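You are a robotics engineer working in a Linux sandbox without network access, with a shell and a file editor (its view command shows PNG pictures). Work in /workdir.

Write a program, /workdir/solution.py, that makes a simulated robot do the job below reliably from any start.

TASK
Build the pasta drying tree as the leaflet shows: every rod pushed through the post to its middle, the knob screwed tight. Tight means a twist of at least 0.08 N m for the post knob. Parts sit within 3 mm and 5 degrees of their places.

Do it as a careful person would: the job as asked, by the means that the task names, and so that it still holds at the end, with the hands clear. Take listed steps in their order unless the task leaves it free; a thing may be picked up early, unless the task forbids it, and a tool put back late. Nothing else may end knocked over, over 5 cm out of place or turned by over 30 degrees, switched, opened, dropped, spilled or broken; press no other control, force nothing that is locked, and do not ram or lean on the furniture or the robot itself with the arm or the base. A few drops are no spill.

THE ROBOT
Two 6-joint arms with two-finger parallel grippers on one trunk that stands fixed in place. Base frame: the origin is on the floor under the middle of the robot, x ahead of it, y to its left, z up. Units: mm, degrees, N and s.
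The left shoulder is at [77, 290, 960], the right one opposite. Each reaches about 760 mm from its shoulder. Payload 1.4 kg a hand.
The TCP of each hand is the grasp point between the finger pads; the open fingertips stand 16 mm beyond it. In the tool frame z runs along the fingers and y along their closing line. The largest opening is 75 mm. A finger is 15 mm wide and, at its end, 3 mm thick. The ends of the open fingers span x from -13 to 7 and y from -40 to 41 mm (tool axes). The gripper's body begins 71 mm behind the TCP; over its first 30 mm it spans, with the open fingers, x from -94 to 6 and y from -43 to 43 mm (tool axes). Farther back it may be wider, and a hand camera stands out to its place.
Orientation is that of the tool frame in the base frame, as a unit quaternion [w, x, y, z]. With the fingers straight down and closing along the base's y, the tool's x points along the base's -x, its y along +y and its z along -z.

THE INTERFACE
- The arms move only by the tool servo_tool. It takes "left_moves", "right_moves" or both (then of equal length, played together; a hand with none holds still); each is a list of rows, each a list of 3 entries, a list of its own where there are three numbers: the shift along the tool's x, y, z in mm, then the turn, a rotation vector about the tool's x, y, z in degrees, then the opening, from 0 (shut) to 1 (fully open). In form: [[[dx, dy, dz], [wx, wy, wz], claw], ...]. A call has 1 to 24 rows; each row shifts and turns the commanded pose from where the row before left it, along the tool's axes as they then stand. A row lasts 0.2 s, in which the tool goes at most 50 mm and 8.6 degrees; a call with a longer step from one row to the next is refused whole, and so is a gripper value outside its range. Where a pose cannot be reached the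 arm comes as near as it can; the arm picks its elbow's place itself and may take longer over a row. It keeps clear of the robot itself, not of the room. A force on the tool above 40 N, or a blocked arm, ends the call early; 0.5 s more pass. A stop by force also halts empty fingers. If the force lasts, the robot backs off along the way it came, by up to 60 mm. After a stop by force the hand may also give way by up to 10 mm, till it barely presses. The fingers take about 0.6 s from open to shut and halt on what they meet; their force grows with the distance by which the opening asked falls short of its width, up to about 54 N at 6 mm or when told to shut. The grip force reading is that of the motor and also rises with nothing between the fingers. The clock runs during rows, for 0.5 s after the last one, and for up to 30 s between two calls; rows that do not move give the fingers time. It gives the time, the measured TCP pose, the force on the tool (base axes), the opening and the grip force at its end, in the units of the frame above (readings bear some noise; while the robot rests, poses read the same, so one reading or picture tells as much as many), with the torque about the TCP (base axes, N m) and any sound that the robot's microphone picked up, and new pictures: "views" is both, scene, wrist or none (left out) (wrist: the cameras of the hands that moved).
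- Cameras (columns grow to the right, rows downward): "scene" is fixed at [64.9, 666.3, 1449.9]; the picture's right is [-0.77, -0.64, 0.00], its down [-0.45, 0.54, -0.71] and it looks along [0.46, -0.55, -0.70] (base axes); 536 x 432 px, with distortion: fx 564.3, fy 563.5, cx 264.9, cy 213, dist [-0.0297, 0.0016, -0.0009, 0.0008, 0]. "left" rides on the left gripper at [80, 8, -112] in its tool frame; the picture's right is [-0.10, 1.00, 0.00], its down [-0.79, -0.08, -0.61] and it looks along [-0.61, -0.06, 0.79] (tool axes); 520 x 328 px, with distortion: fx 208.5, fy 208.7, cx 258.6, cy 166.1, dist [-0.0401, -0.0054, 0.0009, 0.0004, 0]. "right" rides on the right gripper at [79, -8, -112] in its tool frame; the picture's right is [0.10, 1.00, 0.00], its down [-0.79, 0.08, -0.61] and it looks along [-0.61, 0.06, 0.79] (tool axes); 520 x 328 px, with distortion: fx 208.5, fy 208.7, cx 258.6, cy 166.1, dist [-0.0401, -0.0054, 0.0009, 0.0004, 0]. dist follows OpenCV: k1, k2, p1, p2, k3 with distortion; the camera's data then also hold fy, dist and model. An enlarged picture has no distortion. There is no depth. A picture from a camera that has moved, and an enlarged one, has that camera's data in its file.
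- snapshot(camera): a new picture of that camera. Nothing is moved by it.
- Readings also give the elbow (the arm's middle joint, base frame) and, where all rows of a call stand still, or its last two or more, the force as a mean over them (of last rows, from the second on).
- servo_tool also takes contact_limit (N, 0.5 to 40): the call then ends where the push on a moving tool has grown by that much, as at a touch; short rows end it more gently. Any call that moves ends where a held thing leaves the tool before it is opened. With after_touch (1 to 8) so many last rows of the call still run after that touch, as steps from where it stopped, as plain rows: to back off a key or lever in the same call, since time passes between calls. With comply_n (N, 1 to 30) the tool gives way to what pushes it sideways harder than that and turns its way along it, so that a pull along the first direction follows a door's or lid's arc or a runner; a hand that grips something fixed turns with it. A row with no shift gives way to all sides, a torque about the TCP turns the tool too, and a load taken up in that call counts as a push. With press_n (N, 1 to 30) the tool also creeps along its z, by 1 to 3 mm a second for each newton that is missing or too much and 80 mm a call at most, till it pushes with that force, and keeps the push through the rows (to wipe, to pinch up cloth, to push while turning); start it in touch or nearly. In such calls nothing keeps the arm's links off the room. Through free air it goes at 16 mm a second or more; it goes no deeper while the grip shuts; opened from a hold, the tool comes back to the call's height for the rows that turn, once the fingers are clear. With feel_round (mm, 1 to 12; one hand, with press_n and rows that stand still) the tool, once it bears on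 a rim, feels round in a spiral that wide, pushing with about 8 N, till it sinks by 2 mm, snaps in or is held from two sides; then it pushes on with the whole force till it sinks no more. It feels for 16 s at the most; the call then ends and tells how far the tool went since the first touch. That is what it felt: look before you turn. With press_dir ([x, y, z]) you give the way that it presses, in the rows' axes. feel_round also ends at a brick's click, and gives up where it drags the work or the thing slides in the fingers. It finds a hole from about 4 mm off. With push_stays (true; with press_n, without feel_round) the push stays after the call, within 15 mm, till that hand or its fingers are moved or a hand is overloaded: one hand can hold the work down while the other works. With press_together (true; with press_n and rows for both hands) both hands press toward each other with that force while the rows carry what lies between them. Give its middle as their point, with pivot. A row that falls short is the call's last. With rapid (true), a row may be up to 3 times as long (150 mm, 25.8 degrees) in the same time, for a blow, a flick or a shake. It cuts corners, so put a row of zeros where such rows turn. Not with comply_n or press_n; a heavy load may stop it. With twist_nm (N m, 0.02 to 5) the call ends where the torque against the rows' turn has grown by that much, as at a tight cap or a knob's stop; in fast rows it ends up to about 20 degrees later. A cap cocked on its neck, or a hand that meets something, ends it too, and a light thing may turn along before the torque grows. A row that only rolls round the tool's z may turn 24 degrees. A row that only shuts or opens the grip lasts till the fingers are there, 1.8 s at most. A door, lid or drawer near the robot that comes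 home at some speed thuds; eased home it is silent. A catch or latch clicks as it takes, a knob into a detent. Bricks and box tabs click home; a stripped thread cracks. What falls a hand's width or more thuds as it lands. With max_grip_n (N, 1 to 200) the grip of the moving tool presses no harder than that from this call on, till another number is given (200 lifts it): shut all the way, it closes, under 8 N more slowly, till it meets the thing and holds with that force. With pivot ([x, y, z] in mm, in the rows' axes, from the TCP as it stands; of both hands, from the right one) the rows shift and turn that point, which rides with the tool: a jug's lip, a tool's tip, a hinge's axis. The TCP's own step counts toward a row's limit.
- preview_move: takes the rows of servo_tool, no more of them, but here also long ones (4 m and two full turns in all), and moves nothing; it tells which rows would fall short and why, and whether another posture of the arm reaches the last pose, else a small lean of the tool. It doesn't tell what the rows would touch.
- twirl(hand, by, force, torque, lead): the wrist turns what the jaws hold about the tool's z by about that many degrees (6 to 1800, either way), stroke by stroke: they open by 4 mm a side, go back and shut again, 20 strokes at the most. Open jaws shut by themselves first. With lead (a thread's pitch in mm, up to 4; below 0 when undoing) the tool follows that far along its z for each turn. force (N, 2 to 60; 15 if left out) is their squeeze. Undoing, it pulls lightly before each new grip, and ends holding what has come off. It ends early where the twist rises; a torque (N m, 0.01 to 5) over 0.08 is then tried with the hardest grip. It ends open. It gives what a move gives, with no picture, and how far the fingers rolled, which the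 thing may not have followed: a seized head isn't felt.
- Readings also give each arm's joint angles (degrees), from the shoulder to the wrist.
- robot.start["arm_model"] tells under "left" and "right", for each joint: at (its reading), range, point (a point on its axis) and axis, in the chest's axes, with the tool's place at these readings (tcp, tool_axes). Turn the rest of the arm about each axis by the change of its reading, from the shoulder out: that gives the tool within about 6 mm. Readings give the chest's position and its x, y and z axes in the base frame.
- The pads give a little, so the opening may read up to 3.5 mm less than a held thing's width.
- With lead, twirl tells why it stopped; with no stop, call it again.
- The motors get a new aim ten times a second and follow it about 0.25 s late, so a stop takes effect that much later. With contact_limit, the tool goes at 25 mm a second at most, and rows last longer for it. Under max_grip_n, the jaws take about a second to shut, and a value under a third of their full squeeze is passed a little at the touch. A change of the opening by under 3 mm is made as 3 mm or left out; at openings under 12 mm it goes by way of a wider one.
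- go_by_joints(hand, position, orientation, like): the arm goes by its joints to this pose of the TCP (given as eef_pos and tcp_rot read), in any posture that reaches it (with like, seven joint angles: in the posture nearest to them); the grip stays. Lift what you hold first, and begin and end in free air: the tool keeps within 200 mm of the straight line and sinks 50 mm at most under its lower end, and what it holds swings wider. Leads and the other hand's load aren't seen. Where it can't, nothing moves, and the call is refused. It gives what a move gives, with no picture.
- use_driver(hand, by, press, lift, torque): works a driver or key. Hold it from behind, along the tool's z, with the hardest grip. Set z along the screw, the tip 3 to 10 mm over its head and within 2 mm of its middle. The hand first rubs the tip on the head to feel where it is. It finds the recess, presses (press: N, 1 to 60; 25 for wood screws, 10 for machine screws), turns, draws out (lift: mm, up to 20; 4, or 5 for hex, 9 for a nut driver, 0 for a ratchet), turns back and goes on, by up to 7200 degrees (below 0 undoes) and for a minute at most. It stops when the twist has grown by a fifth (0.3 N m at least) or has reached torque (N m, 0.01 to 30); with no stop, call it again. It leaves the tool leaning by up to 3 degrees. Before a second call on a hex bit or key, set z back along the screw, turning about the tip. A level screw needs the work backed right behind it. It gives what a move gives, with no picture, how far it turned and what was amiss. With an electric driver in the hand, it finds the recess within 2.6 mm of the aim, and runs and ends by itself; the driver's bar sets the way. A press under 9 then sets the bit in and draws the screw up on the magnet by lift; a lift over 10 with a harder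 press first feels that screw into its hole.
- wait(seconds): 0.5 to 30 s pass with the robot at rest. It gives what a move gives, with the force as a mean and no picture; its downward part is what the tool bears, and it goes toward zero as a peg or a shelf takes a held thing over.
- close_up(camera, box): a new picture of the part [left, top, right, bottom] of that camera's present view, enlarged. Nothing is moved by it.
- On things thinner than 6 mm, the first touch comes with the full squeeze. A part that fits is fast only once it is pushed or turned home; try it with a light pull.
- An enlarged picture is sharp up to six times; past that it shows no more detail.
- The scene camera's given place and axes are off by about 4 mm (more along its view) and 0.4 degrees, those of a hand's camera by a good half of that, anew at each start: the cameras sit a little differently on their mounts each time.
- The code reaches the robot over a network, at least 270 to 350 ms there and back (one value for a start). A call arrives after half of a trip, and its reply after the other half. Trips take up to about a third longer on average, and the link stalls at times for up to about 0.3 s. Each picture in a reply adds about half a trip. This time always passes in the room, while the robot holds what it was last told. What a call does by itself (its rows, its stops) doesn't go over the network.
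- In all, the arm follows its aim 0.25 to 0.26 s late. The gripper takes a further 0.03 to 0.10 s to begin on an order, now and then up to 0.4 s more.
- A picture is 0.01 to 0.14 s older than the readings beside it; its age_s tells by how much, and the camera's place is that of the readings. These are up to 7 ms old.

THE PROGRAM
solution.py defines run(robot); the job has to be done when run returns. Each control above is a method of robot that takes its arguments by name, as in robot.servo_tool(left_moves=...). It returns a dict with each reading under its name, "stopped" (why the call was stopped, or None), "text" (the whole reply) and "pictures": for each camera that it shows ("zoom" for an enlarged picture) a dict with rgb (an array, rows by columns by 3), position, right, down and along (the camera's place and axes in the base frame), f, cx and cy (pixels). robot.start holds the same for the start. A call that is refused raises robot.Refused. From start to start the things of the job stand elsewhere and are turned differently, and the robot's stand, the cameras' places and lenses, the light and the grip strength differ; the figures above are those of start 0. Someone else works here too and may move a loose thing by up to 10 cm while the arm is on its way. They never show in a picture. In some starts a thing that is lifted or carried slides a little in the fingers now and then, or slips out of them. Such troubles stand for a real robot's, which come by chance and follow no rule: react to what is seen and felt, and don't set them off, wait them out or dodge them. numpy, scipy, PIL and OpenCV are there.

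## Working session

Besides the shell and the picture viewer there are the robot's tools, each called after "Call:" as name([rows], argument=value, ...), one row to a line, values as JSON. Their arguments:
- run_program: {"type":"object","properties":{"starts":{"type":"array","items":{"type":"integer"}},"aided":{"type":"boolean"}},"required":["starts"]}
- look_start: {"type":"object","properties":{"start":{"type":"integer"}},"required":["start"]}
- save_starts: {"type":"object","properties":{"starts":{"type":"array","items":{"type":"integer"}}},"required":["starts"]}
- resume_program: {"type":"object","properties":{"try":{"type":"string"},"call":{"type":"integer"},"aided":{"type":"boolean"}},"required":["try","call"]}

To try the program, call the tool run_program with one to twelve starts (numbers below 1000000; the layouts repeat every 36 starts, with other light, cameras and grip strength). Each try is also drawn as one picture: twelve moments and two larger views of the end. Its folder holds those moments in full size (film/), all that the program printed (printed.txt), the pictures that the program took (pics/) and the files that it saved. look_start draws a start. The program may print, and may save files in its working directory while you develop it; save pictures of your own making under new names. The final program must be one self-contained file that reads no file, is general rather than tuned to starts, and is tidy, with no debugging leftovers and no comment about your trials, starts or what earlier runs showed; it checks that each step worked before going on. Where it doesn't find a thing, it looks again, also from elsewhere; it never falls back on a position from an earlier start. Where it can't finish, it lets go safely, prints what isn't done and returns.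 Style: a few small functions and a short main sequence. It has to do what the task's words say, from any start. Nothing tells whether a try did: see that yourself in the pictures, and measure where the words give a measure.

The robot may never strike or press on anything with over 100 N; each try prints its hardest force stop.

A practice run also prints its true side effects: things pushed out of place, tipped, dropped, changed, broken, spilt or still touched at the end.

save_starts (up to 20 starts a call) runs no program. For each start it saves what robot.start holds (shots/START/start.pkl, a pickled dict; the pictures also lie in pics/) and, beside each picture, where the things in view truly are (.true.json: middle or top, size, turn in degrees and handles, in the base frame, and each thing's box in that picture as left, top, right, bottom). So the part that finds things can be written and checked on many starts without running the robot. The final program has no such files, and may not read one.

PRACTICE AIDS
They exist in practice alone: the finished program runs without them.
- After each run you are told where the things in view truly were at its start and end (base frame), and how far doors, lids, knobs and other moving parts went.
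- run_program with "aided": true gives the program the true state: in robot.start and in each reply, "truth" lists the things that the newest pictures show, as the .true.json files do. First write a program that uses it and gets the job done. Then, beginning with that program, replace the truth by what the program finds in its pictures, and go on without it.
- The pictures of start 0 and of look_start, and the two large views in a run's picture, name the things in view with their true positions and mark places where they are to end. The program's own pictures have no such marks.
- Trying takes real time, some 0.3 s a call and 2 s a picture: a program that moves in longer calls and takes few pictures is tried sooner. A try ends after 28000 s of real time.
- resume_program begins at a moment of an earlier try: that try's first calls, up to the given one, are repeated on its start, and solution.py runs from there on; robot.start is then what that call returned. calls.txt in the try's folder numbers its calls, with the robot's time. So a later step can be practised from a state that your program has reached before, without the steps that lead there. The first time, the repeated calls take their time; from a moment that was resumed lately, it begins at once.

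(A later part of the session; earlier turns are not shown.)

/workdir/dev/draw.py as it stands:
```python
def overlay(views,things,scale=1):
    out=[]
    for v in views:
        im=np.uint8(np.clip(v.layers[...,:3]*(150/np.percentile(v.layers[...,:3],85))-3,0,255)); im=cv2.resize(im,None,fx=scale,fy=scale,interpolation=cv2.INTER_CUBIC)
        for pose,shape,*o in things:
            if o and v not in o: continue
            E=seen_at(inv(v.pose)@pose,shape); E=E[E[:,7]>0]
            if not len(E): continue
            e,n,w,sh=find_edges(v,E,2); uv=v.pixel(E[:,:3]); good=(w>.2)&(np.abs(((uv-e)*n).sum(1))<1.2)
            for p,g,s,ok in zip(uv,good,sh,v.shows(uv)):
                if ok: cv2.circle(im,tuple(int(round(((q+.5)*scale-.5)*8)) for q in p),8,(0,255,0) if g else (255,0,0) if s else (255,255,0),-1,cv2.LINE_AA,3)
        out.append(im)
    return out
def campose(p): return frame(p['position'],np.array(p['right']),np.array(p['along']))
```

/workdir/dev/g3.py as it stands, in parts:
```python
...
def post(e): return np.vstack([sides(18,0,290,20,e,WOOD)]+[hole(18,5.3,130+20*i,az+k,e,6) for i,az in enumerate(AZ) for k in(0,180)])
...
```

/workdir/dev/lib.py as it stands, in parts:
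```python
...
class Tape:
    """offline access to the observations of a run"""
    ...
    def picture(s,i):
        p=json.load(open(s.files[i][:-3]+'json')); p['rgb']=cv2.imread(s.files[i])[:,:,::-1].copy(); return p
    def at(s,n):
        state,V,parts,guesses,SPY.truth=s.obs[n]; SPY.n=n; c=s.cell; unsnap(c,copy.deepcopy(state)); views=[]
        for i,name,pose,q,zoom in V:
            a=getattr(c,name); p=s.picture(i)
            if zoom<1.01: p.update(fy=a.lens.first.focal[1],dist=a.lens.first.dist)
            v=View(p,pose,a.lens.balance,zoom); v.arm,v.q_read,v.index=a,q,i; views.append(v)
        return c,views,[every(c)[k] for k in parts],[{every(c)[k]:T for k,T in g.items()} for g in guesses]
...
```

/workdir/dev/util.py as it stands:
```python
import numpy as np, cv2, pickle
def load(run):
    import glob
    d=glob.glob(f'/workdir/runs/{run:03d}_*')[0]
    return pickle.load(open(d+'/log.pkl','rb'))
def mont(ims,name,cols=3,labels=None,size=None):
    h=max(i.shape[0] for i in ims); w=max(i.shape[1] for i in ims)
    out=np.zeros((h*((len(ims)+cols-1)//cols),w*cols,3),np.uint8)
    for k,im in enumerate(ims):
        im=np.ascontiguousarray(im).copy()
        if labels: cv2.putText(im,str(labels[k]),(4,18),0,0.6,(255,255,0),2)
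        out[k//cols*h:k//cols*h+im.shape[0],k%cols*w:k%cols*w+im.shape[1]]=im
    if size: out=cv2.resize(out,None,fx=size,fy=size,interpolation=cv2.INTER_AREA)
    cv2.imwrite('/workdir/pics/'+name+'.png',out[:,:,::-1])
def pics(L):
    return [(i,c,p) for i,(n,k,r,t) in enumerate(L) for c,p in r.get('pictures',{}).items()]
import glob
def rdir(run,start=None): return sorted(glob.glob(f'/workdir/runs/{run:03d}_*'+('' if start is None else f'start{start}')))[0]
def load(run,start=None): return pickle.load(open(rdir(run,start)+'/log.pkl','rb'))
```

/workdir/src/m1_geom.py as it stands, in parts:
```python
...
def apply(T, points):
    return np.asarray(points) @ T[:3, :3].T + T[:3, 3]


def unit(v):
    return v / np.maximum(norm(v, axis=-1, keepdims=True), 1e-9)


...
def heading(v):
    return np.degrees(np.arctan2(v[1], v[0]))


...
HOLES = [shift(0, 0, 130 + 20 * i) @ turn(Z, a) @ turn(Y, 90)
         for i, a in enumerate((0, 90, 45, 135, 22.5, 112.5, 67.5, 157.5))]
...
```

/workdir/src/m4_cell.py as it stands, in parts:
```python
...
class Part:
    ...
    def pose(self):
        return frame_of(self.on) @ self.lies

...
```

```bash
cd /workdir; cat src/m6*.py
```

```text
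# ---------------------------------------------------------------- picking and placing

# A goal lists the poses that a held part has to go through: where it is wanted, a free one before that, and more.
Plan = collections.namedtuple("Plan", "merit arm grasp goal pose", defaults=[None] * 4)
SWING = 12      # a held part that has swung farther than this is gripped anew


def best_of(plans):
    return max(plans, key=lambda plan: plan.merit, default=Plan(-99))


def alike(cell, part, pose):
    """The poses in which a part looks the same as in this one."""
    if part in cell.rods:
        return [frame(pose[:3, 3], -Z, end * pose[:3, 2]) @ turn(Z, a) for a, end in grid((0, 22, -22), (1, -1))]
    return [pose @ turn(Z, a) for a in range(0, 360, 15 if part is cell.knob else 180)]


def goals_over(cell, part, place):
    """The goals for a part that is to be lowered onto a place."""
    return [[pose, lifted(pose, 47)] for pose in alike(cell, part, place)]


def gripped(cell, part, pose):
    """The pose for which a lying part is gripped: a foot that leans on an edge is taken as if it lay level."""
    return pose @ turn(X, -heading(pose[2, 2:0:-1])) if part in (cell.lower, cell.cross) else pose


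def raised(tool):
    """Where a tool goes with what it has picked up: upward, and out from under the trunk."""
    return shift(max(0, 230 - tool[0, 3]), 0, 50) @ tool


def uses_of(cell, part, grasps, goals):
    """For each arm and grasp that can serve one of the goals, the plan that does so best."""
    def plan(arm, grasp, goal):
        tools = [pose @ grasp for pose in goal]
        clear = [backed(tool, CLEAR) for tool in tools[:2]]
        merit = cell.merit(arm, tools + clear, obstacles, part.opening)
        if merit > 0:
            load = carried(inv(grasp), part.balls)
            merit = min(merit, cell.merit(arm, [tools[1], clear[1]], obstacles, part.opening, load))
        return Plan(merit, arm, grasp, goal)

    obstacles = cell.things(part)
    holds = [(part.on, inv(part.lies))] if isinstance(part.on, Arm) else itertools.product(cell.arms, grasps)
    uses = [best_of(plan(arm, grasp, goal) for goal in goals) for arm, grasp in holds]
    return [use for use in uses if use.merit > 0]


def best_pick(cell, part, place, uses):
    """The one of these uses for which the part is best picked up at a place."""
    if isinstance(part.on, Arm):
        return best_of(uses)
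    pegs = carried(cell.board, PEGS) if part.strayed and np.array_equal(place, part.pose) else NOTHING
    obstacles, plans = np.vstack([cell.things(part), pegs]), []
    for use, pose in itertools.product(uses, alike(cell, part, place)):
        tool = gripped(cell, part, pose) @ use.grasp
        ease = cell.merit(use.arm, [tool, backed(tool, 60), raised(tool)], obstacles, part.opening)
        plans.append(use._replace(merit=.9 * min(ease, use.merit) + .1 * max(ease, use.merit), pose=pose))
    return best_of(plans)


def pickable(cell, part, grasps, arms):
    """The grasps with which one of these arms can take a part where it lies."""
    return [g for g in grasps if best_pick(cell, part, part.pose, [Plan(99, arm, g) for arm in arms]).merit > 0]


def prospect(cell, part, uses):
    """How well a part can be put to one of the uses; below zero if it has to be laid anew for that."""
    merit = best_pick(cell, part, part.pose, uses).merit
    if merit > 0:
        return merit
    arms = [arm for arm in cell.arms if any(pickable(cell, part, [grasp], [arm]) for grasp in part.grasps[:20])]
    return max((min(use.merit, 20) - (25 if use.arm in arms else 60) for use in uses), default=-99)


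def gripping(arm):
    return -5 < arm.width - arm.holds.width < 7


def ill_held(part):
    """Whether a part is held by its corners or cannot be made out, which is good enough only to lay it down."""
    return isinstance(part.on, Arm) and (part.on.width > part.width + 2.5 or part.misses > 2)


def see_held(cell, arm):
    check_grip(arm)
    if not ill_held(arm.holds):
        observe(cell, [arm.look()], arm.holds)


def check_grip(arm):
    if not gripping(arm):
        raise Trouble(f"the {arm.holds.name} is not in the hand")


def pick(cell, part, plan):
    def tool():
        pose = gripped(cell, part, part.pose) @ plan.grasp
        tips = apply(pose, grid((-10, 5), (-part.opening / 2, part.opening / 2), [16]))
        return lifted(pose, max(0, BOARD_Z + 1.5 - tips[:, 2].min()))

    arm = plan.arm
    part.put(plan.pose)
    cell.park(arm.partner)
    arm.opening = part.opening
    cell.travel(arm, backed(tool(), 60))
    observe(cell, [arm.look()], part)
    arm.glide(backed(tool(), 24))
    observe(cell, [arm.look()], part)
    arm.glide(tool(), step=5)
    arm.settle(tool(), 2)
    arm.set_fingers(0, max_grip_n=part.grip)
    astray = untwist(inv(arm.tool) @ part.pose @ plan.grasp) * [1, 0, 1, 0, 1, 0]     # the fingers centre it
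    part.put(arm.tool @ twist(astray) @ inv(plan.grasp), arm)
    check_grip(arm)
    part.taken, arm.way_out = part.lies, raised(arm.tool)
    arm.glide(lifted(arm.tool, 15), arm.way_out, step=8)
    see_held(cell, arm)


def put_down(cell, part, place):
    arm = part.on
    cell.travel(arm, lifted(place, 45) @ inv(part.lies))
    see_held(cell, arm)
    arm.glide(lifted(place, 12) @ inv(part.lies), lifted(place, -3) @ inv(part.lies), step=4)
    check_grip(arm)
    part.put(shift((part.pose - place)[:3, 3] * [1, 1, 0]) @ place)
    part.strayed = False
    arm.set_fingers(part.opening)
    arm.glide(backed(arm.tool, CLEAR))
    observe(cell, [arm.look()], part)


def free_places(cell, part, keep_clear):
    """Places on the board where a part would lie clear of the other things, each with the room round it."""
    obstacles = np.vstack([cell.things(part), keep_clear])
    cradled = [CRADLE, CRADLE @ shift(0, 0, POST_TOP) @ turn(X, 180)]
    stands = cradled if part is cell.post else RACK if part in cell.rods else []
    for x, y, yaw, spin in cell.random.uniform((-150, -170, -180, -45), (100, 250, 180, 45), (3000, 4)):
        toppled = part is cell.knob and part.pose[2, 2] < .7 and spin > 20     # it may have to be turned first
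        place = shift(x, y, 0) @ turn(Z, yaw) @ (TOPPLED if toppled else part.resting)
        x, y, _ = apply(place, part.balls[:, :3]).T
        fits = -152 < x.min() and x.max() < 104 and -175 < y.min() and y.max() < 255
        if stands and not fits and abs(yaw) < 4:
            place, fits = stands[cell.random.integers(len(stands))], True
        if part is cell.post:
            place = place @ turn(Z, spin - wrap(heading(part.pose[2, :2]), 180))
        if fits and (room := gap(carried(cell.board @ place, part.balls), obstacles)) > 18 - 14 * (part is cell.post):
            yield cell.board @ place, room


def set_aside(cell, part, keep_clear, uses=()):
    """Lays a part down elsewhere, if possible where it can be picked up for one of the uses."""
    held = isinstance(part.on, Arm)
    with supposing(part, part.pose):
        free = itertools.islice(free_places(cell, part, keep_clear), 60 if len(uses) > 20 else 300)
        places = [(min(20, best_pick(cell, part, at, uses).merit) + min(room, 60) / 4, at) for at, room in free]
    grasps, plans = pickable(cell, part, part.grasps, cell.arms), []
    for worth, place in sorted(places, key=lambda option: -option[0]):
        goals = goals_over(cell, part, place)[:None if held else 2]
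        plan = best_pick(cell, part, part.pose, uses_of(cell, part, grasps, goals))
        if plan.merit > 0:
            plans.append(plan._replace(merit=min(plan.merit, 20) + worth))
        if len(plans) == 8:
            break
    if not plans:
        if part.strayed and not part.on:
            part.put(None)      # to be looked for again
        raise Trouble(f"the {part.name} cannot be moved")
    if not held:
        pick(cell, part, best_of(plans))
    put_down(cell, part, best_of(plans).goal[0])


def round_the_tree(cell):
    return np.array([[*cell.site[:3, 3], 130]])


def make_way(cell, part, grasps, goals):
    """Moves the knob if that is what keeps a part from its goals, else lays the part itself anew."""
    if part is not cell.knob and not part.on:
        with supposing(cell.knob, None):
            plan = best_pick(cell, part, part.pose, uses_of(cell, part, grasps, goals))
        if plan.merit > 0:
            hand = plan.arm.balls(plan.arm.ik(plan.pose @ plan.grasp))
            return set_aside(cell, cell.knob, np.vstack([round_the_tree(cell), hand]))
    with supposing(part, part.pose):
        uses = uses_of(cell, part, grasps, goals)
    if not uses and not part.on:
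        raise Trouble(f"no hand reaches the place for the {part.name}")
    set_aside(cell, part, round_the_tree(cell) if part is cell.knob else NOTHING, uses)


def tip_over(cell, foot):
    """Draws a foot that stands on its side to where it has room, and tips it back onto its sole."""
    def option(arm, grasp, along, drawn):
        *ways, flat = [edge @ shift(0, d * side, 0) @ turn(X, a * side) @ shift(0, 12 * side, 22)
                       for d, a in ((0, 0), (drawn, 0), (drawn, 25), (drawn, 50), (drawn, 90))]
        tools = [way @ shift(along, 0, 8) @ grasp for way in ways]
        merit = cell.merit(arm, tools + [backed(tool, CLEAR) for tool in tools], obstacles, 40)
        room = gap(carried(flat @ inv(upright) @ foot.pose, foot.balls), obstacles)
        return Plan(min(merit, 15 + room) * (1 - abs(drawn) / 200), arm, goal=tools)

    upright, obstacles = gripped(cell, foot, foot.pose), cell.things(foot)
    side = np.sign(foot.pose[:3, 2] @ upright[:3, 1])
    edge = upright @ shift(0, -12 * side, -22)
    options = itertools.product(cell.arms, foot.grasps, (0, -90), (0, 25, 50))
    merit, arm, _, tools, _ = best_of(itertools.starmap(option, options))
    log('tip over', foot.name, merit) #dev
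    if merit <= 0:
        raise Trouble(f"the {foot.name} cannot be laid flat")
    cell.park(arm.partner)
    arm.opening = 44
    cell.travel(arm, backed(tools[0], CLEAR))
    observe(cell, [arm.look()], foot)
    tools = [gripped(cell, foot, foot.pose) @ inv(upright) @ tool for tool in tools]
    arm.glide(tools[0], step=6)
    arm.set_fingers(0, max_grip_n=10)
    foot.put(None)
    arm.glide(*tools[1:])
    arm.set_fingers(40)
    arm.glide(backed(arm.tool, CLEAR), step=6)
    find(cell, [foot], [arm.look()])


def swing_of(part):
    """How far a held part has swung between the fingers since it was picked up."""
    return untwist(part.lies @ inv(part.taken))[4]


def swung(part, angle):
    """How a held part lies when it has swung that far between the fingers."""
    return shift(0, 0, 7) @ turn(Y, angle) @ shift(0, 0, -7) @ part.lies


def see_swung(cell, part):
    """Finds out with the other hand's camera how far a held part has swung."""
    arm, guesses = part.on, [swung(part, angle) for angle in range(-96, 97, 8)]
    fan = np.vstack([carried(arm.tool @ lies, part.balls) for lies in guesses[::2]])
    watch(cell, arm, [], 0, apply(arm.tool, [-20, 0, 30]), [arm.tool[:3, 1], -arm.tool[:3, 1]], fan)
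    observe(cell, [arm.look(), arm.partner.look()], part, guesses=[{part: lies} for lies in guesses])


def swing_back(cell, part):
    """Stands the drooping end of a held part on the board and lowers the hand, which swings the part back."""
    def way(x, y, azimuth, pitch):
        spot, hand = apply(cell.board, [x, y, radius]), hand_pose([0, 0, 0], azimuth, pitch)
        tools = [shift(spot - apply(hand @ lies, tip)) @ hand for lies in stages]
        if np.diff([tool[2, 3] for tool in tools]).max() > -1:
            return -99, tools
        return min(cell.merit(arm, [tool, lifted(tool, 40)], obstacles, 0, carried(lies, part.balls))
                   for tool, lies in zip(tools, stages)), tools

    arm, angle = part.on, swing_of(part)
    if abs(angle) < SWING or part is cell.knob:
        return
    *tip, radius = part.balls[apply(part.lies, part.balls[:, :3])[:, 2].argmax()]
    stages = [swung(part, a) for a in np.linspace(0, np.copysign(2.5, angle) - angle, 6)]
    obstacles = np.vstack([cell.things(), carried(cell.board, PEGS)])
    trials = cell.random.uniform((-140, -250, -130, 40), (140, 250, 130, 140), (3000, 4))
    merit, tools = likeliest(way(*trial) for trial in trials)
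    log('swing back', part.name, round(angle), round(merit)) #dev
    if merit > 0:
        cell.park(arm.partner)
        cell.travel(arm, lifted(tools[0], 40))
        arm.glide(*tools, step=6)
        part.lies, arm.way_out = stages[-1], raised(arm.tool)
        arm.glide(arm.way_out)
        see_held(cell, arm)


def fetch(cell, part, grasps, goals):
    """Takes a part so that it can be brought to one of the goals, and gives that goal."""
    for arm in cell.arms:
        if arm.holds:
            swing_back(cell, arm.holds)
        if arm.holds and arm.holds is not part:
            set_aside(cell, arm.holds, round_the_tree(cell))
    for _ in range(4):
        plan = best_pick(cell, part, part.pose, uses_of(cell, part, grasps, goals))
        log('fetch', part.name, plan.arm and plan.arm.name, round(plan.merit, 1), plan.arm and untwist(plan.grasp)) #dev
        if plan.merit > 0 and not isinstance(part.on, Arm):
            pick(cell, part, plan)
        if plan.merit > 0 and not ill_held(part) and abs(swing_of(part)) < SWING:
            return plan.goal
        make_way(cell, part, grasps, goals)
    raise Trouble(f"the {part.name} cannot be brought to its place")


# ---------------------------------------------------------------- fitting parts together

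class Joint:
    """A held part whose nose has to go into a mouth on another part; both have their z along that way."""

    def __init__(self, cell, part, nose, base, goal, depth):
        self.cell, self.part, self.nose, self.base, self.goal, self.depth = cell, part, nose, base, goal, depth
        self.arm, self.eye = part.on, part.on.partner
        self.mouth_on_base = inv(base.pose) @ backed(goal[0] @ nose, depth)

    @property
    def mouth(self):
        return self.base.pose @ self.mouth_on_base

    @property
    def error(self):
        return untwist(inv(self.mouth) @ self.part.pose @ self.nose)

    def tool_at(self, depth, lean=np.eye(4)):
        return self.mouth @ lean @ shift(0, 0, depth) @ inv(self.part.lies @ self.nose)

    def station_eye(self, ways):
        """Takes the other hand's camera to where it sees the mouth from one of these directions."""
        watch(self.cell, self.arm, [pose @ inv(self.part.lies) for pose in self.goal], self.part.opening,
              apply(self.mouth, [0, 0, -8]), ways, carried(self.goal[0], self.part.balls))

    def see(self, guesses=()):
        check_grip(self.arm)
        views = [self.arm.look(), self.eye.look(), self.eye.look(round_about(self.mouth[:3, 3], 45))]
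        observe(self.cell, views, self.base, self.part, guesses=guesses)
        log('   joint', self.error, self.arm.force) #dev

    def line_up(self, gap, tolerance, lean=np.eye(4)):
        """Brings the nose squarely before the mouth."""
        arm = self.arm
        if abs(swing_of(self.part)) >= SWING:
            raise Trouble(f"the {self.part.name} has swung in the hand")
        run_up = arm.run_up(self.tool_at(-gap - 12, lean), self.tool_at(-gap, lean))
        lags = [untwist(inv(arm.tool) @ arm.wanted)]
        for k in range(16):
            spare = 0 if k and norm(self.error[:2]) < 3 else 3
            arm.close_in(self.tool_at(-gap - spare, lean) @ twist(np.mean(lags[-3:], 0)), run_up)
            lags.append(untwist(inv(arm.tool) @ arm.wanted))
            log('   by readings', self.error) #dev
            allowed = 0 if spare else tolerance + .05 * k
            if norm(self.error[:2]) < allowed or k % 3 == 2:
                self.see()
                if norm(self.error[:2]) < allowed:
                    return
        raise Trouble(f"the {self.part.name} cannot be lined up")

    def seat(self, play):
        """Feels the way into the mouth, which takes hold after some play, and presses the part home lightly."""
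        arm, way, stalls = self.arm, self.mouth[:3, 2], 0
        arm.glide(shift(way * (play + 7 - self.error[2])) @ arm.wanted, step=2)
        self.see()
        before = play + .5
        while self.error[2] < self.depth - 1.2:
            depth, entered = self.error[2], self.error[2] > play + 2
            if depth > before + 1.5:
                wriggle = [self.tool_at(min(depth + 8, self.depth + 1), turn(Z, a)) for a in (0, 1.5, -1.5, 0)]
            elif (stalls := stalls + 1) > 3:
                raise Trouble(f"the {self.part.name} does not go in")
            else:
                arm.press = (self.part.lies @ self.nose)[:3, 3], (2.5 if entered else 1.2) * way
                wriggle = [self.tool_at(depth + 3, shift(stalls * ray) @ turn(Z, 2.5 * ray[0]))
                           for ray in [0 * Z, *circle(6), 0 * Z]]
            arm.glide(*wriggle, step=2 if arm.press else 4)
            arm.press, before = None, depth
            self.see()
        arm.glide(self.tool_at(self.depth + 2), step=2)

    def let_go(self):
        self.part.put(self.mouth @ shift(0, 0, self.error[2]) @ inv(self.nose), self.base)
        self.arm.set_fingers(self.part.opening)


def slot_in(cell, part, grasps, base, home, nose, depth, play=0):
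    """Fetches a part and lowers it into its place on the base; gives the pose in which it then sits."""
    goal = fetch(cell, part, grasps, goals_over(cell, part, base.pose @ home))
    joint = Joint(cell, part, shift(0, 0, nose) @ turn(X, 180), base, goal, depth)
    cell.travel(joint.arm, joint.tool_at(-22))
    own_sight = level((joint.mouth - joint.arm.tool @ joint.arm.camera)[:3, 3])
    corners = [(base.pose @ turn(Z, a))[:3, 0] for a in (45, 135, 225, 315)]
    joint.station_eye([corner + .6 * Z for corner in corners if abs(corner @ own_sight) < .85])
    joint.see()
    joint.line_up(2, .8)
    joint.seat(play)
    joint.let_go()
    joint.arm.glide(backed(joint.arm.tool, CLEAR))
    observe(cell, [joint.arm.look(), joint.eye.look()], base, part)
    log('   seated', joint.error) #dev
    if abs(joint.error[2] - depth) > 2:
        raise Trouble(f"the {part.name} does not sit in its place")
    return joint.mouth @ shift(0, 0, depth) @ inv(joint.nose)
```

```bash
cd /workdir; python3 -c "
import cv2,numpy as np
a=[cv2.imread('runs/049_start121/o%04d_obs.jpg'%n) for n in (914,921,927)]
cv2.imwrite('/tmp/v.jpg',np.vstack(a))"; grep -n "TROUBLE" runs/049_start1{12,19,22,23,25}/log.txt | cut -c1-200; cat dev/jumps.py; sed -n 1,400p src/m3*.py
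```

```text
runs/049_start112/log.txt:27:[91] TROUBLE the left arm was stopped: stopped in row 6 (left hand): the held thing left the tool; the commanded pose is now the measured one lay_lower_foot:1821 set_aside
runs/049_start112/log.txt:39:[124] TROUBLE the left arm was stopped: stopped in row 8 (left hand): the held thing left the tool; the commanded pose is now the measured one lay_lower_foot:1821 set_asid
runs/049_start112/log.txt:365:[612] TROUBLE the rod has swung in the hand fit_rod:2081 thread_rod:1981 line_up:1724
runs/049_start112/log.txt:518:[836] TROUBLE the rod is not at its middle fit_rod:2084 centre:2076
runs/049_start112/log.txt:684:[1070] TROUBLE the rod is not at its middle fit_rod:2084 centre:2076
runs/049_start122/log.txt:1070:[1553] TROUBLE the rods do not stay at their middles true_rods:2172
runs/049_start123/log.txt:733:[1124] TROUBLE the rod is not at its middle fit_rod:2084 centre:2076
runs/049_start125/log.txt:354:[568] TROUBLE the post is not where it was fit_rod:2084 centre:2075 push:2063 stroke:2046 see:2030 observe:2459 observe:1352
# jumps.py RUN [starts]: things that jumped while no hand was near
exec(open('/workdir/dev/lib.py').read())
run=int(sys.argv[1])
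for d in sorted(glob.glob('/workdir/runs/%03d_*'%run)):
    s=d.split('start')[-1]
    if len(sys.argv)>2 and s not in sys.argv[2:]: continue
    R=[r for r in records(run,s) if r[0]=='call']; last={}; near={}; hands=None; out=[]
    for _,n,name,args,r in R:
        if 'left_eef_pos' in r: hands=np.array([r['left_eef_pos'],r['right_eef_pos']]); tt=r['t']
        if hands is None: continue
        for k,(c,_n) in last.items():
            if norm(hands-c,axis=1).min()<130: near[k]=n
        for t in r.get('truth',[]):
            if t['name'] in('drying rod',): continue
            k=t['name']; c=np.array(t['centre'])
            if k in last and norm(c-last[k][0])>15 and (near.get(k,-9)<last[k][1]-1 or abs(c[2]-last[k][0][2])<2 and c[2]<785 and last[k][1]>n-2 and norm(c-last[k][0])>40): out.append('%s %d-%d t%d %s->%s'%(k,last[k][1],n,tt,last[k][0].astype(int),c.astype(int)))
            last[k]=c,n
    print(s,out[:4])


# ---------------------------------------------------------------- the arms

JOINT_RANGE = np.array([(-146, 95), (-86, 116), (16, 173), (-86, 86), (4, 176), (-116, 116)])
DEAD_BAND = np.array([.3, .9, .55, .5, .4, .45])           # how far friction lets a joint trail
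STIFFNESS = np.array([80, 80, 80, 10, 10, 10]) * np.radians(1)     # of the joints, in N m a degree
FLANGE = shift(166.3, 0, -44) @ turn(Y, 90)
FULL_OPEN = 75
CLEAR = 55                                                 # how far a hand backs away from what it has touched


def chain(a, b, radius, end_radius=None):
    """Balls (x, y, z, radius) that fill a rod from a to b."""
    ends = np.array([[*a, radius], [*b, end_radius or radius]], float)
    return np.linspace(*ends, int(norm(ends[0, :3] - ends[1, :3]) / max(6, ends[:, 3].min())) + 2)


def carried(T, balls):
    out = np.einsum("...ij,nj->...ni", T[..., :3, :3], balls[:, :3]) + T[..., None, :3, 3]
    return np.concatenate([out, np.broadcast_to(balls[:, 3:], out.shape[:-1] + (1,))], -1)


def hand_pose(place, azimuth, pitch, roll=0):
    """The tool pointing that way and that far down; at no roll its camera hangs below it."""
    return shift(place) @ turn(Z, azimuth) @ turn(Y, 90 + pitch) @ turn(Z, roll)


UPPER_ARM = chain([0, 0, 60], [0, 0, 264], 42)
FOREARM = np.vstack([chain([0, 0, 0], [50, 0, 60], 42), chain([70, 0, 60], [245, 0, 60], 36)])
WRIST = np.vstack([chain([0, 0, 0], [74, 0, 50], 38), chain([74, 0, 0], [74, 0, 50], 38)])
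ELBOW_ROOM = 18     # the robot itself keeps these links farther from the other arm than it does the hand


def finger_balls(opening):
    y = opening / 2
    half = np.vstack([chain([-3, y + 2, 10], [-6, y + 7, -58], 7, 13),
                      chain([-16, y + 4, -12], [-46, y + 7, -48], 9, 14),
                      chain([-30, y + 8, -60], [-84, y + 5, -66], 14), chain([-74, 23, -84], [-14, 23, -84], 24)])
    return np.vstack([half, half * [1, -1, 1, 1]])


def hand_balls(opening, side):
    return np.vstack([finger_balls(opening), chain([-44, 0, -160], [-44, 0, -105], 34),
                      chain([0, 0, -126], [70, 6 * side, -122], 12), [[86, 8 * side, -120, 22]]])


class Arm:
    """One arm with its hand and camera. Joint angles and poses are true ones, not as read."""

    def __init__(self, robot, name):
        self.robot, self.name, self.side = robot, name, 1 if name == "left" else -1
        self.base_as_read = shift(60, 300 * self.side, 960)
        self.base = self.usual_base = self.base_as_read     # pictures shift the base to suit the present posture
        self.doubt = 1                                      # of that shift: 1 after a long move, near 0 after a look
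        self.offset = np.zeros(6)
        self.take_reading(robot.start)
        self.rest()
        self.rows, self.opening, self.holds, self.partner = [], FULL_OPEN, None, None
        self.press = None                                   # a point in the tool's frame and the force to exert there
        self.way_out = None                                 # a free pose that it can go straight back to
        self.trail = []                                     # the stations of its last long move
        self.lens = Camera(robot, name)
        self.camera = self.camera_as_read = inv(self.as_read) @ self.lens.first.pose

    def links(self, q):
        q, s = np.asarray(q, float).T, self.side
        upper = self.base @ turn(Z, -s * q[0]) @ shift(20, 0, 0) @ turn(Y, q[1])
        fore = upper @ shift(0, 0, 264) @ turn(Y, q[2] - 90)
        wrist = fore @ shift(245, 0, 60) @ turn(Y, q[3])
        return upper, fore, wrist, wrist @ shift(74, 0, 0) @ turn(Z, s * (q[4] - 90)) @ turn(X, -s * q[5]) @ FLANGE

    def fk(self, q):
        return self.links(q)[3]

    def ik(self, T):
        """The joint angles for a pose; not a number where it is too far."""
        hand = inv(self.base) @ T @ inv(FLANGE)
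        swing = heading(hand[:3, 3])
        hand = turn(Z, -swing) @ hand
        pitch, yaw, roll = Rotation.from_matrix(hand[:3, :3]).as_euler("YZX", degrees=True)
        x, _, z = hand[:3, 3] - [20, 0, 0] - 74 * turn(Y, pitch)[:3, 0]
        a, b, c = 264, np.hypot(245, 60), np.hypot(x, z)
        if not 30 < c < a + b:
            return np.full(6, np.nan)
        lean = heading([z, x]) - np.degrees(np.arccos((a * a + c * c - b * b) / (2 * a * c)))
        bend = heading([245, 60]) + np.degrees(np.arccos((c * c - a * a - b * b) / (2 * a * b)))
        return np.array([-self.side * swing, lean, bend, wrap(pitch - lean - bend + 90),
                         90 + self.side * yaw, -self.side * roll])

    def slack(self, q):
        """How many degrees the joints are from the ends of their ranges, or how many mm the arm from being straight."""
        read = np.nan_to_num(q, nan=999) - self.offset
        bent = (read[..., 2] - 14) ** 2 / 50
        return np.minimum(np.minimum(read - JOINT_RANGE[:, 0], JOINT_RANGE[:, 1] - read).min(-1), bent)

    def balls(self, q, opening=None, load=np.zeros((0, 4))):
        hand = np.vstack([hand_balls(self.opening if opening is None else opening, self.side), load])
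        links = [link + [0, 0, 0, ELBOW_ROOM] for link in (UPPER_ARM, FOREARM, WRIST)]
        return np.concatenate([carried(T, balls) for T, balls in zip(self.links(q), [*links, hand])], -2)

    @property
    def load(self):
        return carried(self.holds.lies, self.holds.balls) if self.holds else np.zeros((0, 4))

    def bulk(self):
        return self.balls(self.q, load=self.load)

    def take_reading(self, reply):
        w, x, y, z = reply[self.name + "_tcp_rot"]
        self.as_read = shift(reply[self.name + "_eef_pos"])
        self.as_read[:3, :3] = Rotation.from_quat([x, y, z, w]).as_matrix()
        self.q_read = self.ik(self.base @ inv(self.base_as_read) @ self.as_read)
        self.width = reply[self.name + "_width"]
        self.force = np.array(reply[self.name + "_wrist_force"]) #dev

    @property
    def q(self):
        return self.q_read + self.offset

    @property
    def tool(self):
        return self.fk(self.q)

    def sag(self, q):
        """How far each joint has to be set off to bear what the hand holds, and to press as it should."""
        loads = [self.press] if self.press else []
        if self.holds:
            loads.append((apply(self.holds.lies, self.holds.balls[:, :3].mean(0)), self.holds.weight * Z))
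        tools = self.fk(q + np.eye(7, 6))
        work = sum((tools @ [*point, 1])[:, :3] @ force for point, force in loads) + np.zeros(7)
        return np.degrees(work[:6] - work[6]) / 1000 / STIFFNESS

    def plan(self, path):
        """Adds rows that lead the joints along a path, each a dead band ahead of where it is wanted."""
        for q in np.asarray(path) - self.offset:
            self.lead = np.clip(self.lead + 6 * (q - self.goal), -DEAD_BAND, DEAD_BAND)
            aim = self.base_as_read @ inv(self.base) @ self.fk(q + self.lead + self.sag(q + self.offset))
            step = untwist(inv(self.aim) @ aim)
            count = int(max(norm(step[:3]) / 48, norm(step[3:]) / 8.3)) + 1
            for left in range(count, 0, -1):
                step = (untwist(inv(self.aim) @ aim) / left).round(4)
                self.rows.append([step[:3].tolist(), step[3:].tolist(), self.opening / FULL_OPEN])
                self.aim = self.aim @ twist(step)
            self.doubt = min(1, self.doubt + np.abs(q - self.goal).max() / 60)
            self.goal = q

    def play(self, path, preview=False, **options):
        """Moves along a path. A row that falls short would lead all later ones astray, so none may follow it."""
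        self.plan(path)
        rows, self.rows, self.doubt, key = self.rows, [], max(self.doubt, .3), self.name + "_moves"
        for first in range(0, len(rows), 24):
            ahead = rows[:-3][first:first + 24]
            if preview and ahead and "fall short" in self.robot.preview_move(**{key: ahead})["text"]:
                self.halt("its way is barred")
            reply = self.robot.servo_tool(**{key: rows[first:first + 24]}, **options)
            self.take_reading(reply)
            self.partner.take_reading(reply)
            if reply["stopped"] or "out of reach" in reply["text"] and rows[first + 24:]:
                self.halt(reply["stopped"] or "it fell short")
            if "out of reach" in reply["text"]:
                self.confirm()

    def rest(self):
        self.aim, self.goal, self.lead = self.as_read, self.q_read, np.zeros(6)

    def halt(self, why):
        self.rest()
        self.confirm()
        raise Trouble(f"the {self.name} arm was stopped: {why}")

    def confirm(self):
        """States the commanded pose outright, for a long chain of steps drifts; failing that, the present pose."""
        astray = untwist(inv(self.as_read) @ self.aim)
        if norm(astray[:3]) > 45 or norm(astray[3:]) > 12:
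            self.halt("it is far from its aim")
        for _ in range(2):
            x, y, z, w = Rotation.from_matrix(self.aim[:3, :3]).as_quat()
            try:
                return self.take_reading(self.robot.go_by_joints(
                    hand=self.name, position=self.aim[:3, 3].tolist(), orientation=[w, x, y, z]))
            except self.robot.Refused:
                self.rest()

    @property
    def wanted(self):
        return self.fk(self.goal + self.offset)

    def straight(self, poses, step):
        """Joint angles along straight lines through the poses, so many mm a row."""
        path = []
        for A, B in zip(poses, poses[1:]):
            move = untwist(inv(A) @ B)
            count = int(max(norm(move[:3]), 4 * norm(move[3:])) / step) + 1
            path += [self.ik(A @ twist(move * (k + 1) / count)) for k in range(count)]
        if self.slack(np.array(path)).min() < -1.5:
            raise Trouble(f"out of the {self.name} arm's reach")

    def glide(self, *poses, step=12, **options):
        path = self.straight([self.wanted, *poses], step)
        self.play(np.vstack([path, path[-1]]), **options)

    def settle(self, pose, tolerance):
        """Makes up for what friction kept the tool short of a pose."""
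        for _ in range(3):
            if norm((pose - self.tool)[:3, 3]) > tolerance:
                self.glide(shift((pose - self.tool)[:3, 3] * .8) @ self.wanted)

    def close_in(self, end, run_up):
        """Comes to a pose from a run-up in the joints, so that each stops out of a steady motion."""
        b = self.ik(end)
        out = np.linspace(self.goal + self.offset, b + run_up, 4)[1:]
        self.play(np.vstack([out, np.linspace(b + run_up, b, 6), b]))

    def run_up(self, start, end):
        step = self.ik(start) - self.ik(end)
        return np.copysign(np.maximum(np.abs(step), 1.2), step)

    def sweep(self, *stations):
        """Goes by the joints through the stations, easing in and out."""
        stations = [self.goal + self.offset, *stations]
        path = []
        for a, b in zip(stations, stations[1:]):
            count = int(np.abs(b - a).max() / 5) + 3
            path += [a + (b - a) * (1 - np.cos(np.pi * (k + 1) / count)) / 2 for k in range(count)]
        self.play(path + [path[-1]], preview=True)

    def set_fingers(self, opening, **options):
        """Opens or shuts the fingers with the joints at ease, so that none of them jumps."""
        self.goal, self.lead = self.q_read, np.zeros(6)
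        self.plan([self.q])
        self.opening = opening
        self.play([self.q] * 2, **options)
        log('  fingers', self.name, opening, self.width) #dev

    def camera_at(self, q_read):
        return self.fk(q_read + self.offset) @ self.camera

    def look(self, at=None):
        view = self.lens.view(self.camera_at(self.q_read), at)
        view.arm, view.q_read = self, self.q_read
        return view
```

View /tmp/v.jpg

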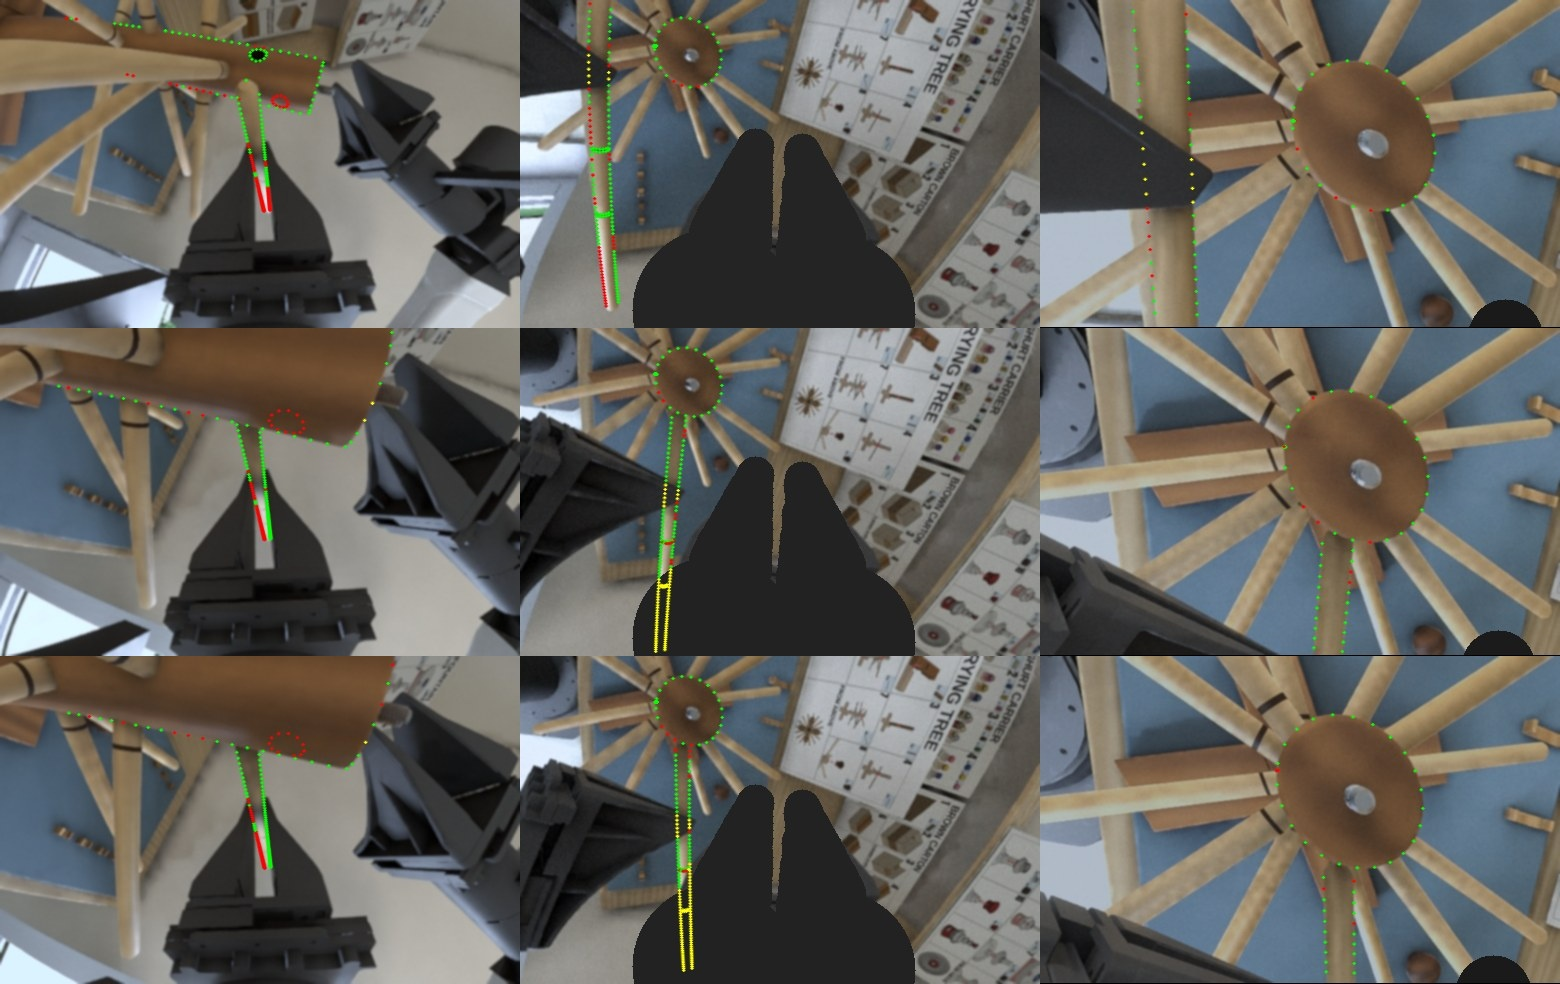

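```bash
cd /workdir; grep -n "HOLES\b" src/m1*.py src/m2*.py | head; grep -n "def post_shape" -A22 src/m*.py | cut -c1-170; cat > /tmp/a.py <<'E'
exec(open('/workdir/dev/lib.py').read())
t=Tape(49,121)
ims=[]
for n in (914,921):
    c,views,parts,g=t.at(n)
    p=t.picture(views[0].index)['rgb']
    ims.append(cv2.resize(p[:200,100:420,::-1],None,fx=2.4,fy=2.4,interpolation=cv2.INTER_CUBIC))
    print([ (round(r.lies[2,3]), round(heading(r.pose[:3,2]))) for r in c.rods if r.on is c.post], heading(c.post.pose[:3,0]))
    print([(x['name'],x['centre'],x['yaw']) for x in SPY.truth if 'rod' in x['name'] or 'post' in x['name']])
cv2.imwrite('/tmp/v.jpg',np.hstack(ims))
E
python3 /tmp/a.py
```

```text
src/m1_geom.py:122:HOLES = [shift(0, 0, 130 + 20 * i) @ turn(Z, a) @ turn(Y, 90)
src/m1_geom.py:283:    for hole, flip in itertools.product(HOLES, (0, 180)):
src/m1_geom.py:274:def post_shape(eye, along=50, round_hole=12):
src/m1_geom.py-275-    out = [flanks(POST_R, 0, POST_TOP, along, eye, WOOD)]
src/m1_geom.py-276-    c = circle(2 * round_hole)
src/m1_geom.py-277-    for z, up in ((0, -Z), (POST_TOP, Z)):
src/m1_geom.py-278-        rim = ridge(POST_R * c + z * Z, c, up, eye, WOOD, ROUNDING)
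src/m1_geom.py-279-        out.append(only(rim, rim[:, 6] == WOOD))
src/m1_geom.py-280-    c = circle(round_hole)
src/m1_geom.py-281-    mouth = 5.27 * c + np.outer(np.sqrt(POST_R ** 2 - (5.27 * c[:, 1]) ** 2), Z)
src/m1_geom.py-282-    normal = mouth * [0, 1, 1] / POST_R
src/m1_geom.py-283-    for hole, flip in itertools.product(HOLES, (0, 180)):
src/m1_geom.py-284-        T = hole @ turn(X, flip)
src/m1_geom.py-285-        facing = (unit(apply(inv(T), eye) - mouth) * normal).sum(1)
src/m1_geom.py-286-        out.append(moved(T, edges(mouth, np.cross(normal, c), DARK, facing > .25)))
src/m1_geom.py-287-    tenon = block([-12, -8, -TENON], [12, 8, 0], (round_hole // 2,) * 3, eye, WOOD)
src/m1_geom.py-288-    ray = eye - tenon[:, :3]
src/m1_geom.py-289-    at_shoulder = tenon[:, :2] - ray[:, :2] * tenon[:, 2:3] / ray[:, 2:]
src/m1_geom.py-290-    out.append(only(tenon, (tenon[:, 2] < -.5) & ((eye[2] < 0) | (norm(at_shoulder, axis=1) > POST_R + 1))))
src/m1_geom.py-291-    return np.vstack(out)
src/m1_geom.py-292-
src/m1_geom.py-293-
src/m1_geom.py-294-def rod_shape(eye, along=70):
src/m1_geom.py-295-    """A rod along z, about its middle."""
src/m1_geom.py-296-    c, out = circle(max(6, along // 4)), [flanks(ROD_R, 2 - ROD_END, ROD_END - 2, along, eye, PALE)]
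[(130, -159), (210, -136), (150, 111), (170, -114), (230, 134), (190, 156)] 21.461771048279566
[('drilled post', [411.0, 7.0, 916.0], -158.0), ('drying rod', [362.0, -89.0, 1043.0], -92.0), ('drying rod', [411.0, 6.0, 965.0], -23.0), ('drying rod', [474.0, 262.0, 765.0], 0.0), ('drying rod', [412.0, 7.0, 905.0], 22.0), ('drying rod', [411.0, 6.0, 985.0], 44.0), ('drying rod', [412.0, 6.0, 925.0], -68.0), ('drying rod', [411.0, 7.0, 945.0], 67.0), ('drying rod', [410.0, 7.0, 1005.0], -45.0), ('post knob', [524.0, -143.0, 771.0], 70.0)]
[(130, -159), (210, -137), (150, 111), (170, -114), (230, 133), (190, 156)] 20.66268206682167
[('drilled post', [411.0, 7.0, 916.0], -158.0), ('drying rod', [405.0, -154.0, 1036.0], -92.0), ('drying rod', [411.0, 6.0, 965.0], -23.0), ('drying rod', [474.0, 262.0, 765.0], 0.0), ('drying rod', [412.0, 7.0, 905.0], 22.0), ('drying rod', [411.0, 6.0, 985.0], 44.0), ('drying rod', [412.0, 6.0, 925.0], -68.0), ('drying rod', [411.0, 7.0, 945.0], 67.0), ('drying rod', [410.0, 7.0, 1005.0], -45.0), ('post knob', [524.0, -143.0, 771.0], 70.0)]
```

View /tmp/v.jpg

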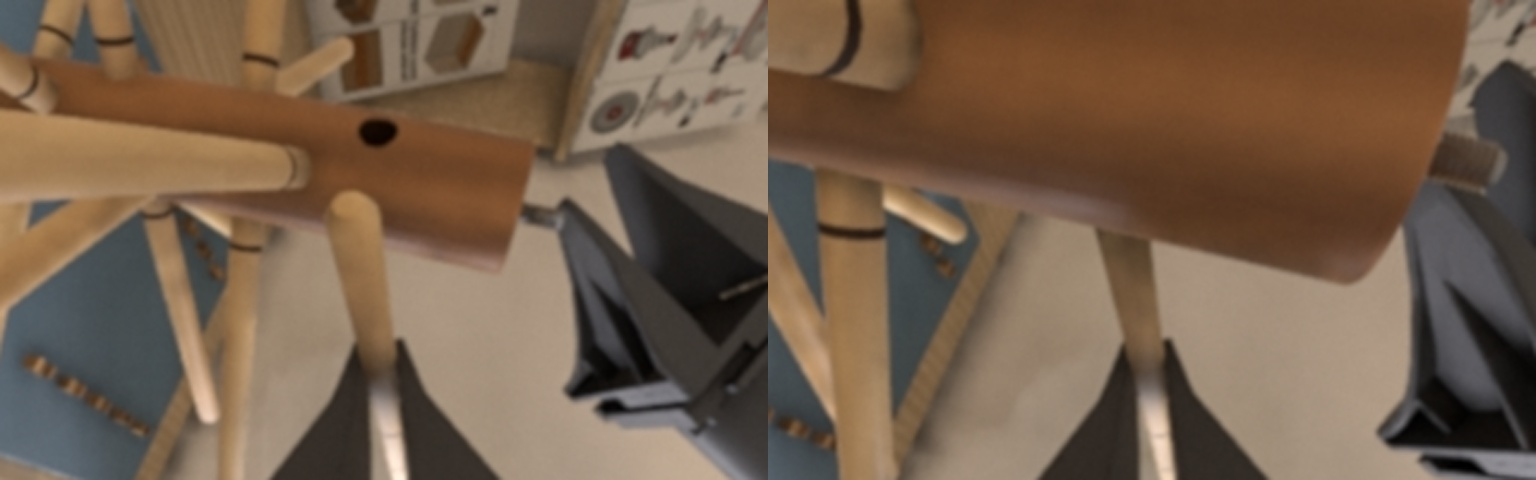

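```bash
cd /workdir; sed -n 118,126p src/m1_geom.py; ls runs/049_start121 | grep obs | tail -32 | tr '\n' ' '; cat > /tmp/a.py <<'E'
exec(open('/workdir/dev/lib.py').read())
t=Tape(49,121)
ims=[]
for n in sorted(t.obs)[::-1]:
    if n>900: continue
    c,views,parts,g=t.at(n)
    if c.post not in parts: continue
    for v in views:
        if v.zoom>1.01: continue
        top=apply(c.post.pose,[0,0,260]); u=apply(inv(v.pose),top)
        if u[2]<50 or u[2]>260: continue
        eye=apply(inv(c.post.pose@HOLES[7]),v.pose[:3,3]); face=abs(unit(eye)[2])
        p=t.picture(v.index); x,y=int(p['cx']+p['f']*u[0]/u[2]),int(p['cy']+p['f']*u[1]/u[2])
        if face>.6 and 50<x<470 and 50<y<278:
            im=cv2.resize(p['rgb'][y-50:y+50,x-50:x+50,::-1],None,fx=2.5,fy=2.5,interpolation=cv2.INTER_CUBIC)
            cv2.putText(im,'%d %.2f'%(n,face),(5,15),0,.5,(0,255,255),1); ims.append(im)
ims=ims[::max(1,len(ims)//12)][:12]
while len(ims)<12: ims.append(ims[0]*0)
cv2.imwrite('/tmp/v.jpg',np.vstack([np.hstack(ims[:6]),np.hstack(ims[6:])]))
E
python3 /tmp/a.py
```

```text
PEGS = np.vstack([grid((-100, 100), np.add.outer(RACK_Y, (-6, 6)).ravel(), [9], [8]),
                  grid((120, 138, 156), (-135, 35, 108), [6], [8])])       # balls that fill rack and cradle
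POST_R, POST_TOP, TENON = 18, 290, 22                      # the post's origin is at its shoulder
ROUNDING = 1                                               # of the wood's edges
HOLES = [shift(0, 0, 130 + 20 * i) @ turn(Z, a) @ turn(Y, 90)
         for i, a in enumerate((0, 90, 45, 135, 22.5, 112.5, 67.5, 157.5))]
ROD_R, ROD_END, ROD_RING = 5, 140, 26
KNOB = [(12, 0), (12, 13)], [(11, 13.5), (17, 20), (17, 29), (15, 32.5), (8, 38)]   # radius and height

o0798_obs.jpg o0803_obs.jpg o0815_obs.jpg o0822_obs.jpg o0826_obs.jpg o0830_obs.jpg o0834_obs.jpg o0839_obs.jpg o0843_obs.jpg o0851_obs.jpg o0855_obs.jpg o0859_obs.jpg o0863_obs.jpg o0867_obs.jpg o0871_obs.jpg o0880_obs.jpg o0888_obs.jpg o0892_obs.jpg o0894_obs.jpg o0900_obs.jpg o0914_obs.jpg o0921_obs.jpg o0927_obs.jpg o0932_obs.jpg o1196_obs.jpg o1198_obs.jpg o1204_obs.jpg o1217_obs.jpg o1452_obs.jpg o1686_obs.jpg o1889_obs.jpg o2119_obs.jpg 
```

View /tmp/v.jpg

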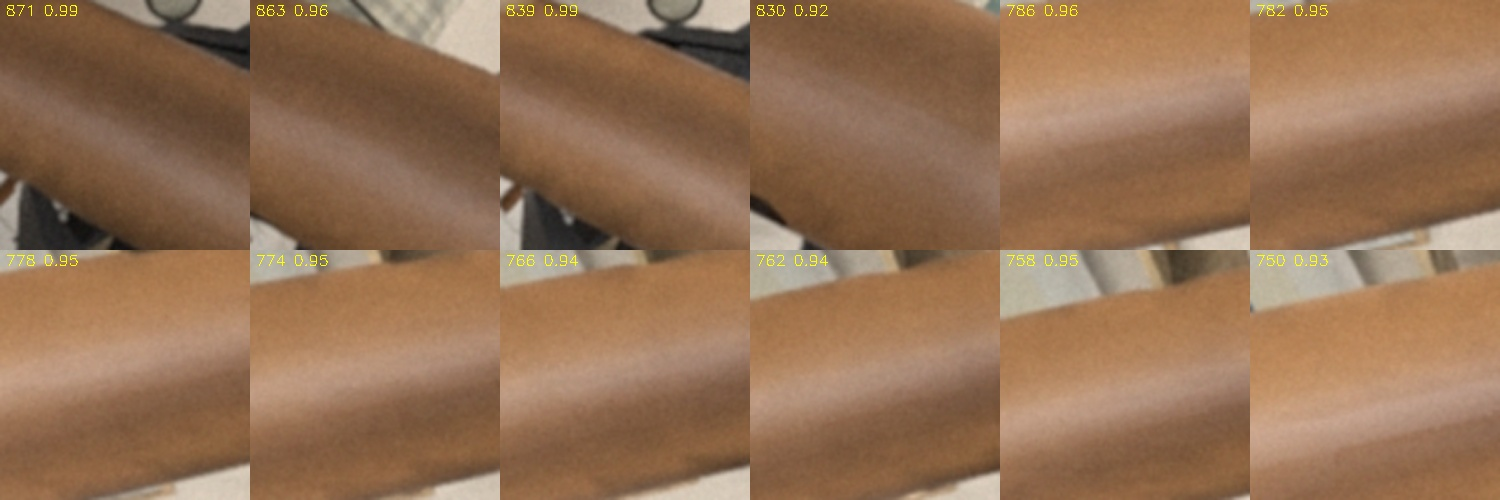

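```bash
cd /workdir; ls runs | grep -E "start(13|49|85|121)$" | tr '\n' ' '; cat > /tmp/a.py <<'E'
exec(open('/workdir/dev/lib.py').read())
t=Tape(49,121)
ims=[]
for n in sorted(t.obs):
    if n>420: continue
    c,views,parts,g=t.at(n)
    if c.post not in parts: continue
    for v in views:
        if v.zoom>1.01: continue
        u=apply(inv(v.pose)@c.post.pose,[[0,0,110],[0,0,290]]); p=t.picture(v.index)
        xy=np.array([p['cx'],p['cy']])+p['f']*u[:,:2]/u[:,2:]
        if (u[:,2]>30).all() and (xy>0).all() and (xy<[520,328]).all() and norm(xy[0]-xy[1])>130:
            d=unit(xy[1]-xy[0]); L=norm(xy[1]-xy[0]); s=L/400
            M=np.column_stack([d*s,np.array([-d[1],d[0]])*s,xy[0]-50*s*d-70*s*np.array([-d[1],d[0]])])
            im=cv2.warpAffine(p['rgb'][:,:,::-1].copy(),M,(500,140),flags=cv2.WARP_INVERSE_MAP|cv2.INTER_CUBIC)
            az=heading(apply(inv(c.post.pose),v.pose[:3,3]))
            cv2.putText(im,'%d az %d'%(n,az),(5,15),0,.5,(0,255,255),1); ims.append(im)
print(len(ims))
ims=ims[::max(1,len(ims)//12)][:12]
while len(ims)<12: ims.append(ims[0]*0)
cv2.imwrite('/tmp/v.jpg',np.vstack([np.hstack(ims[k:k+3]) for k in (0,3,6,9)]))
E
python3 /tmp/a.py
```

```text
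010_start13 038_start13 041_start49 042_start85 047_start85 049_start121 2
```

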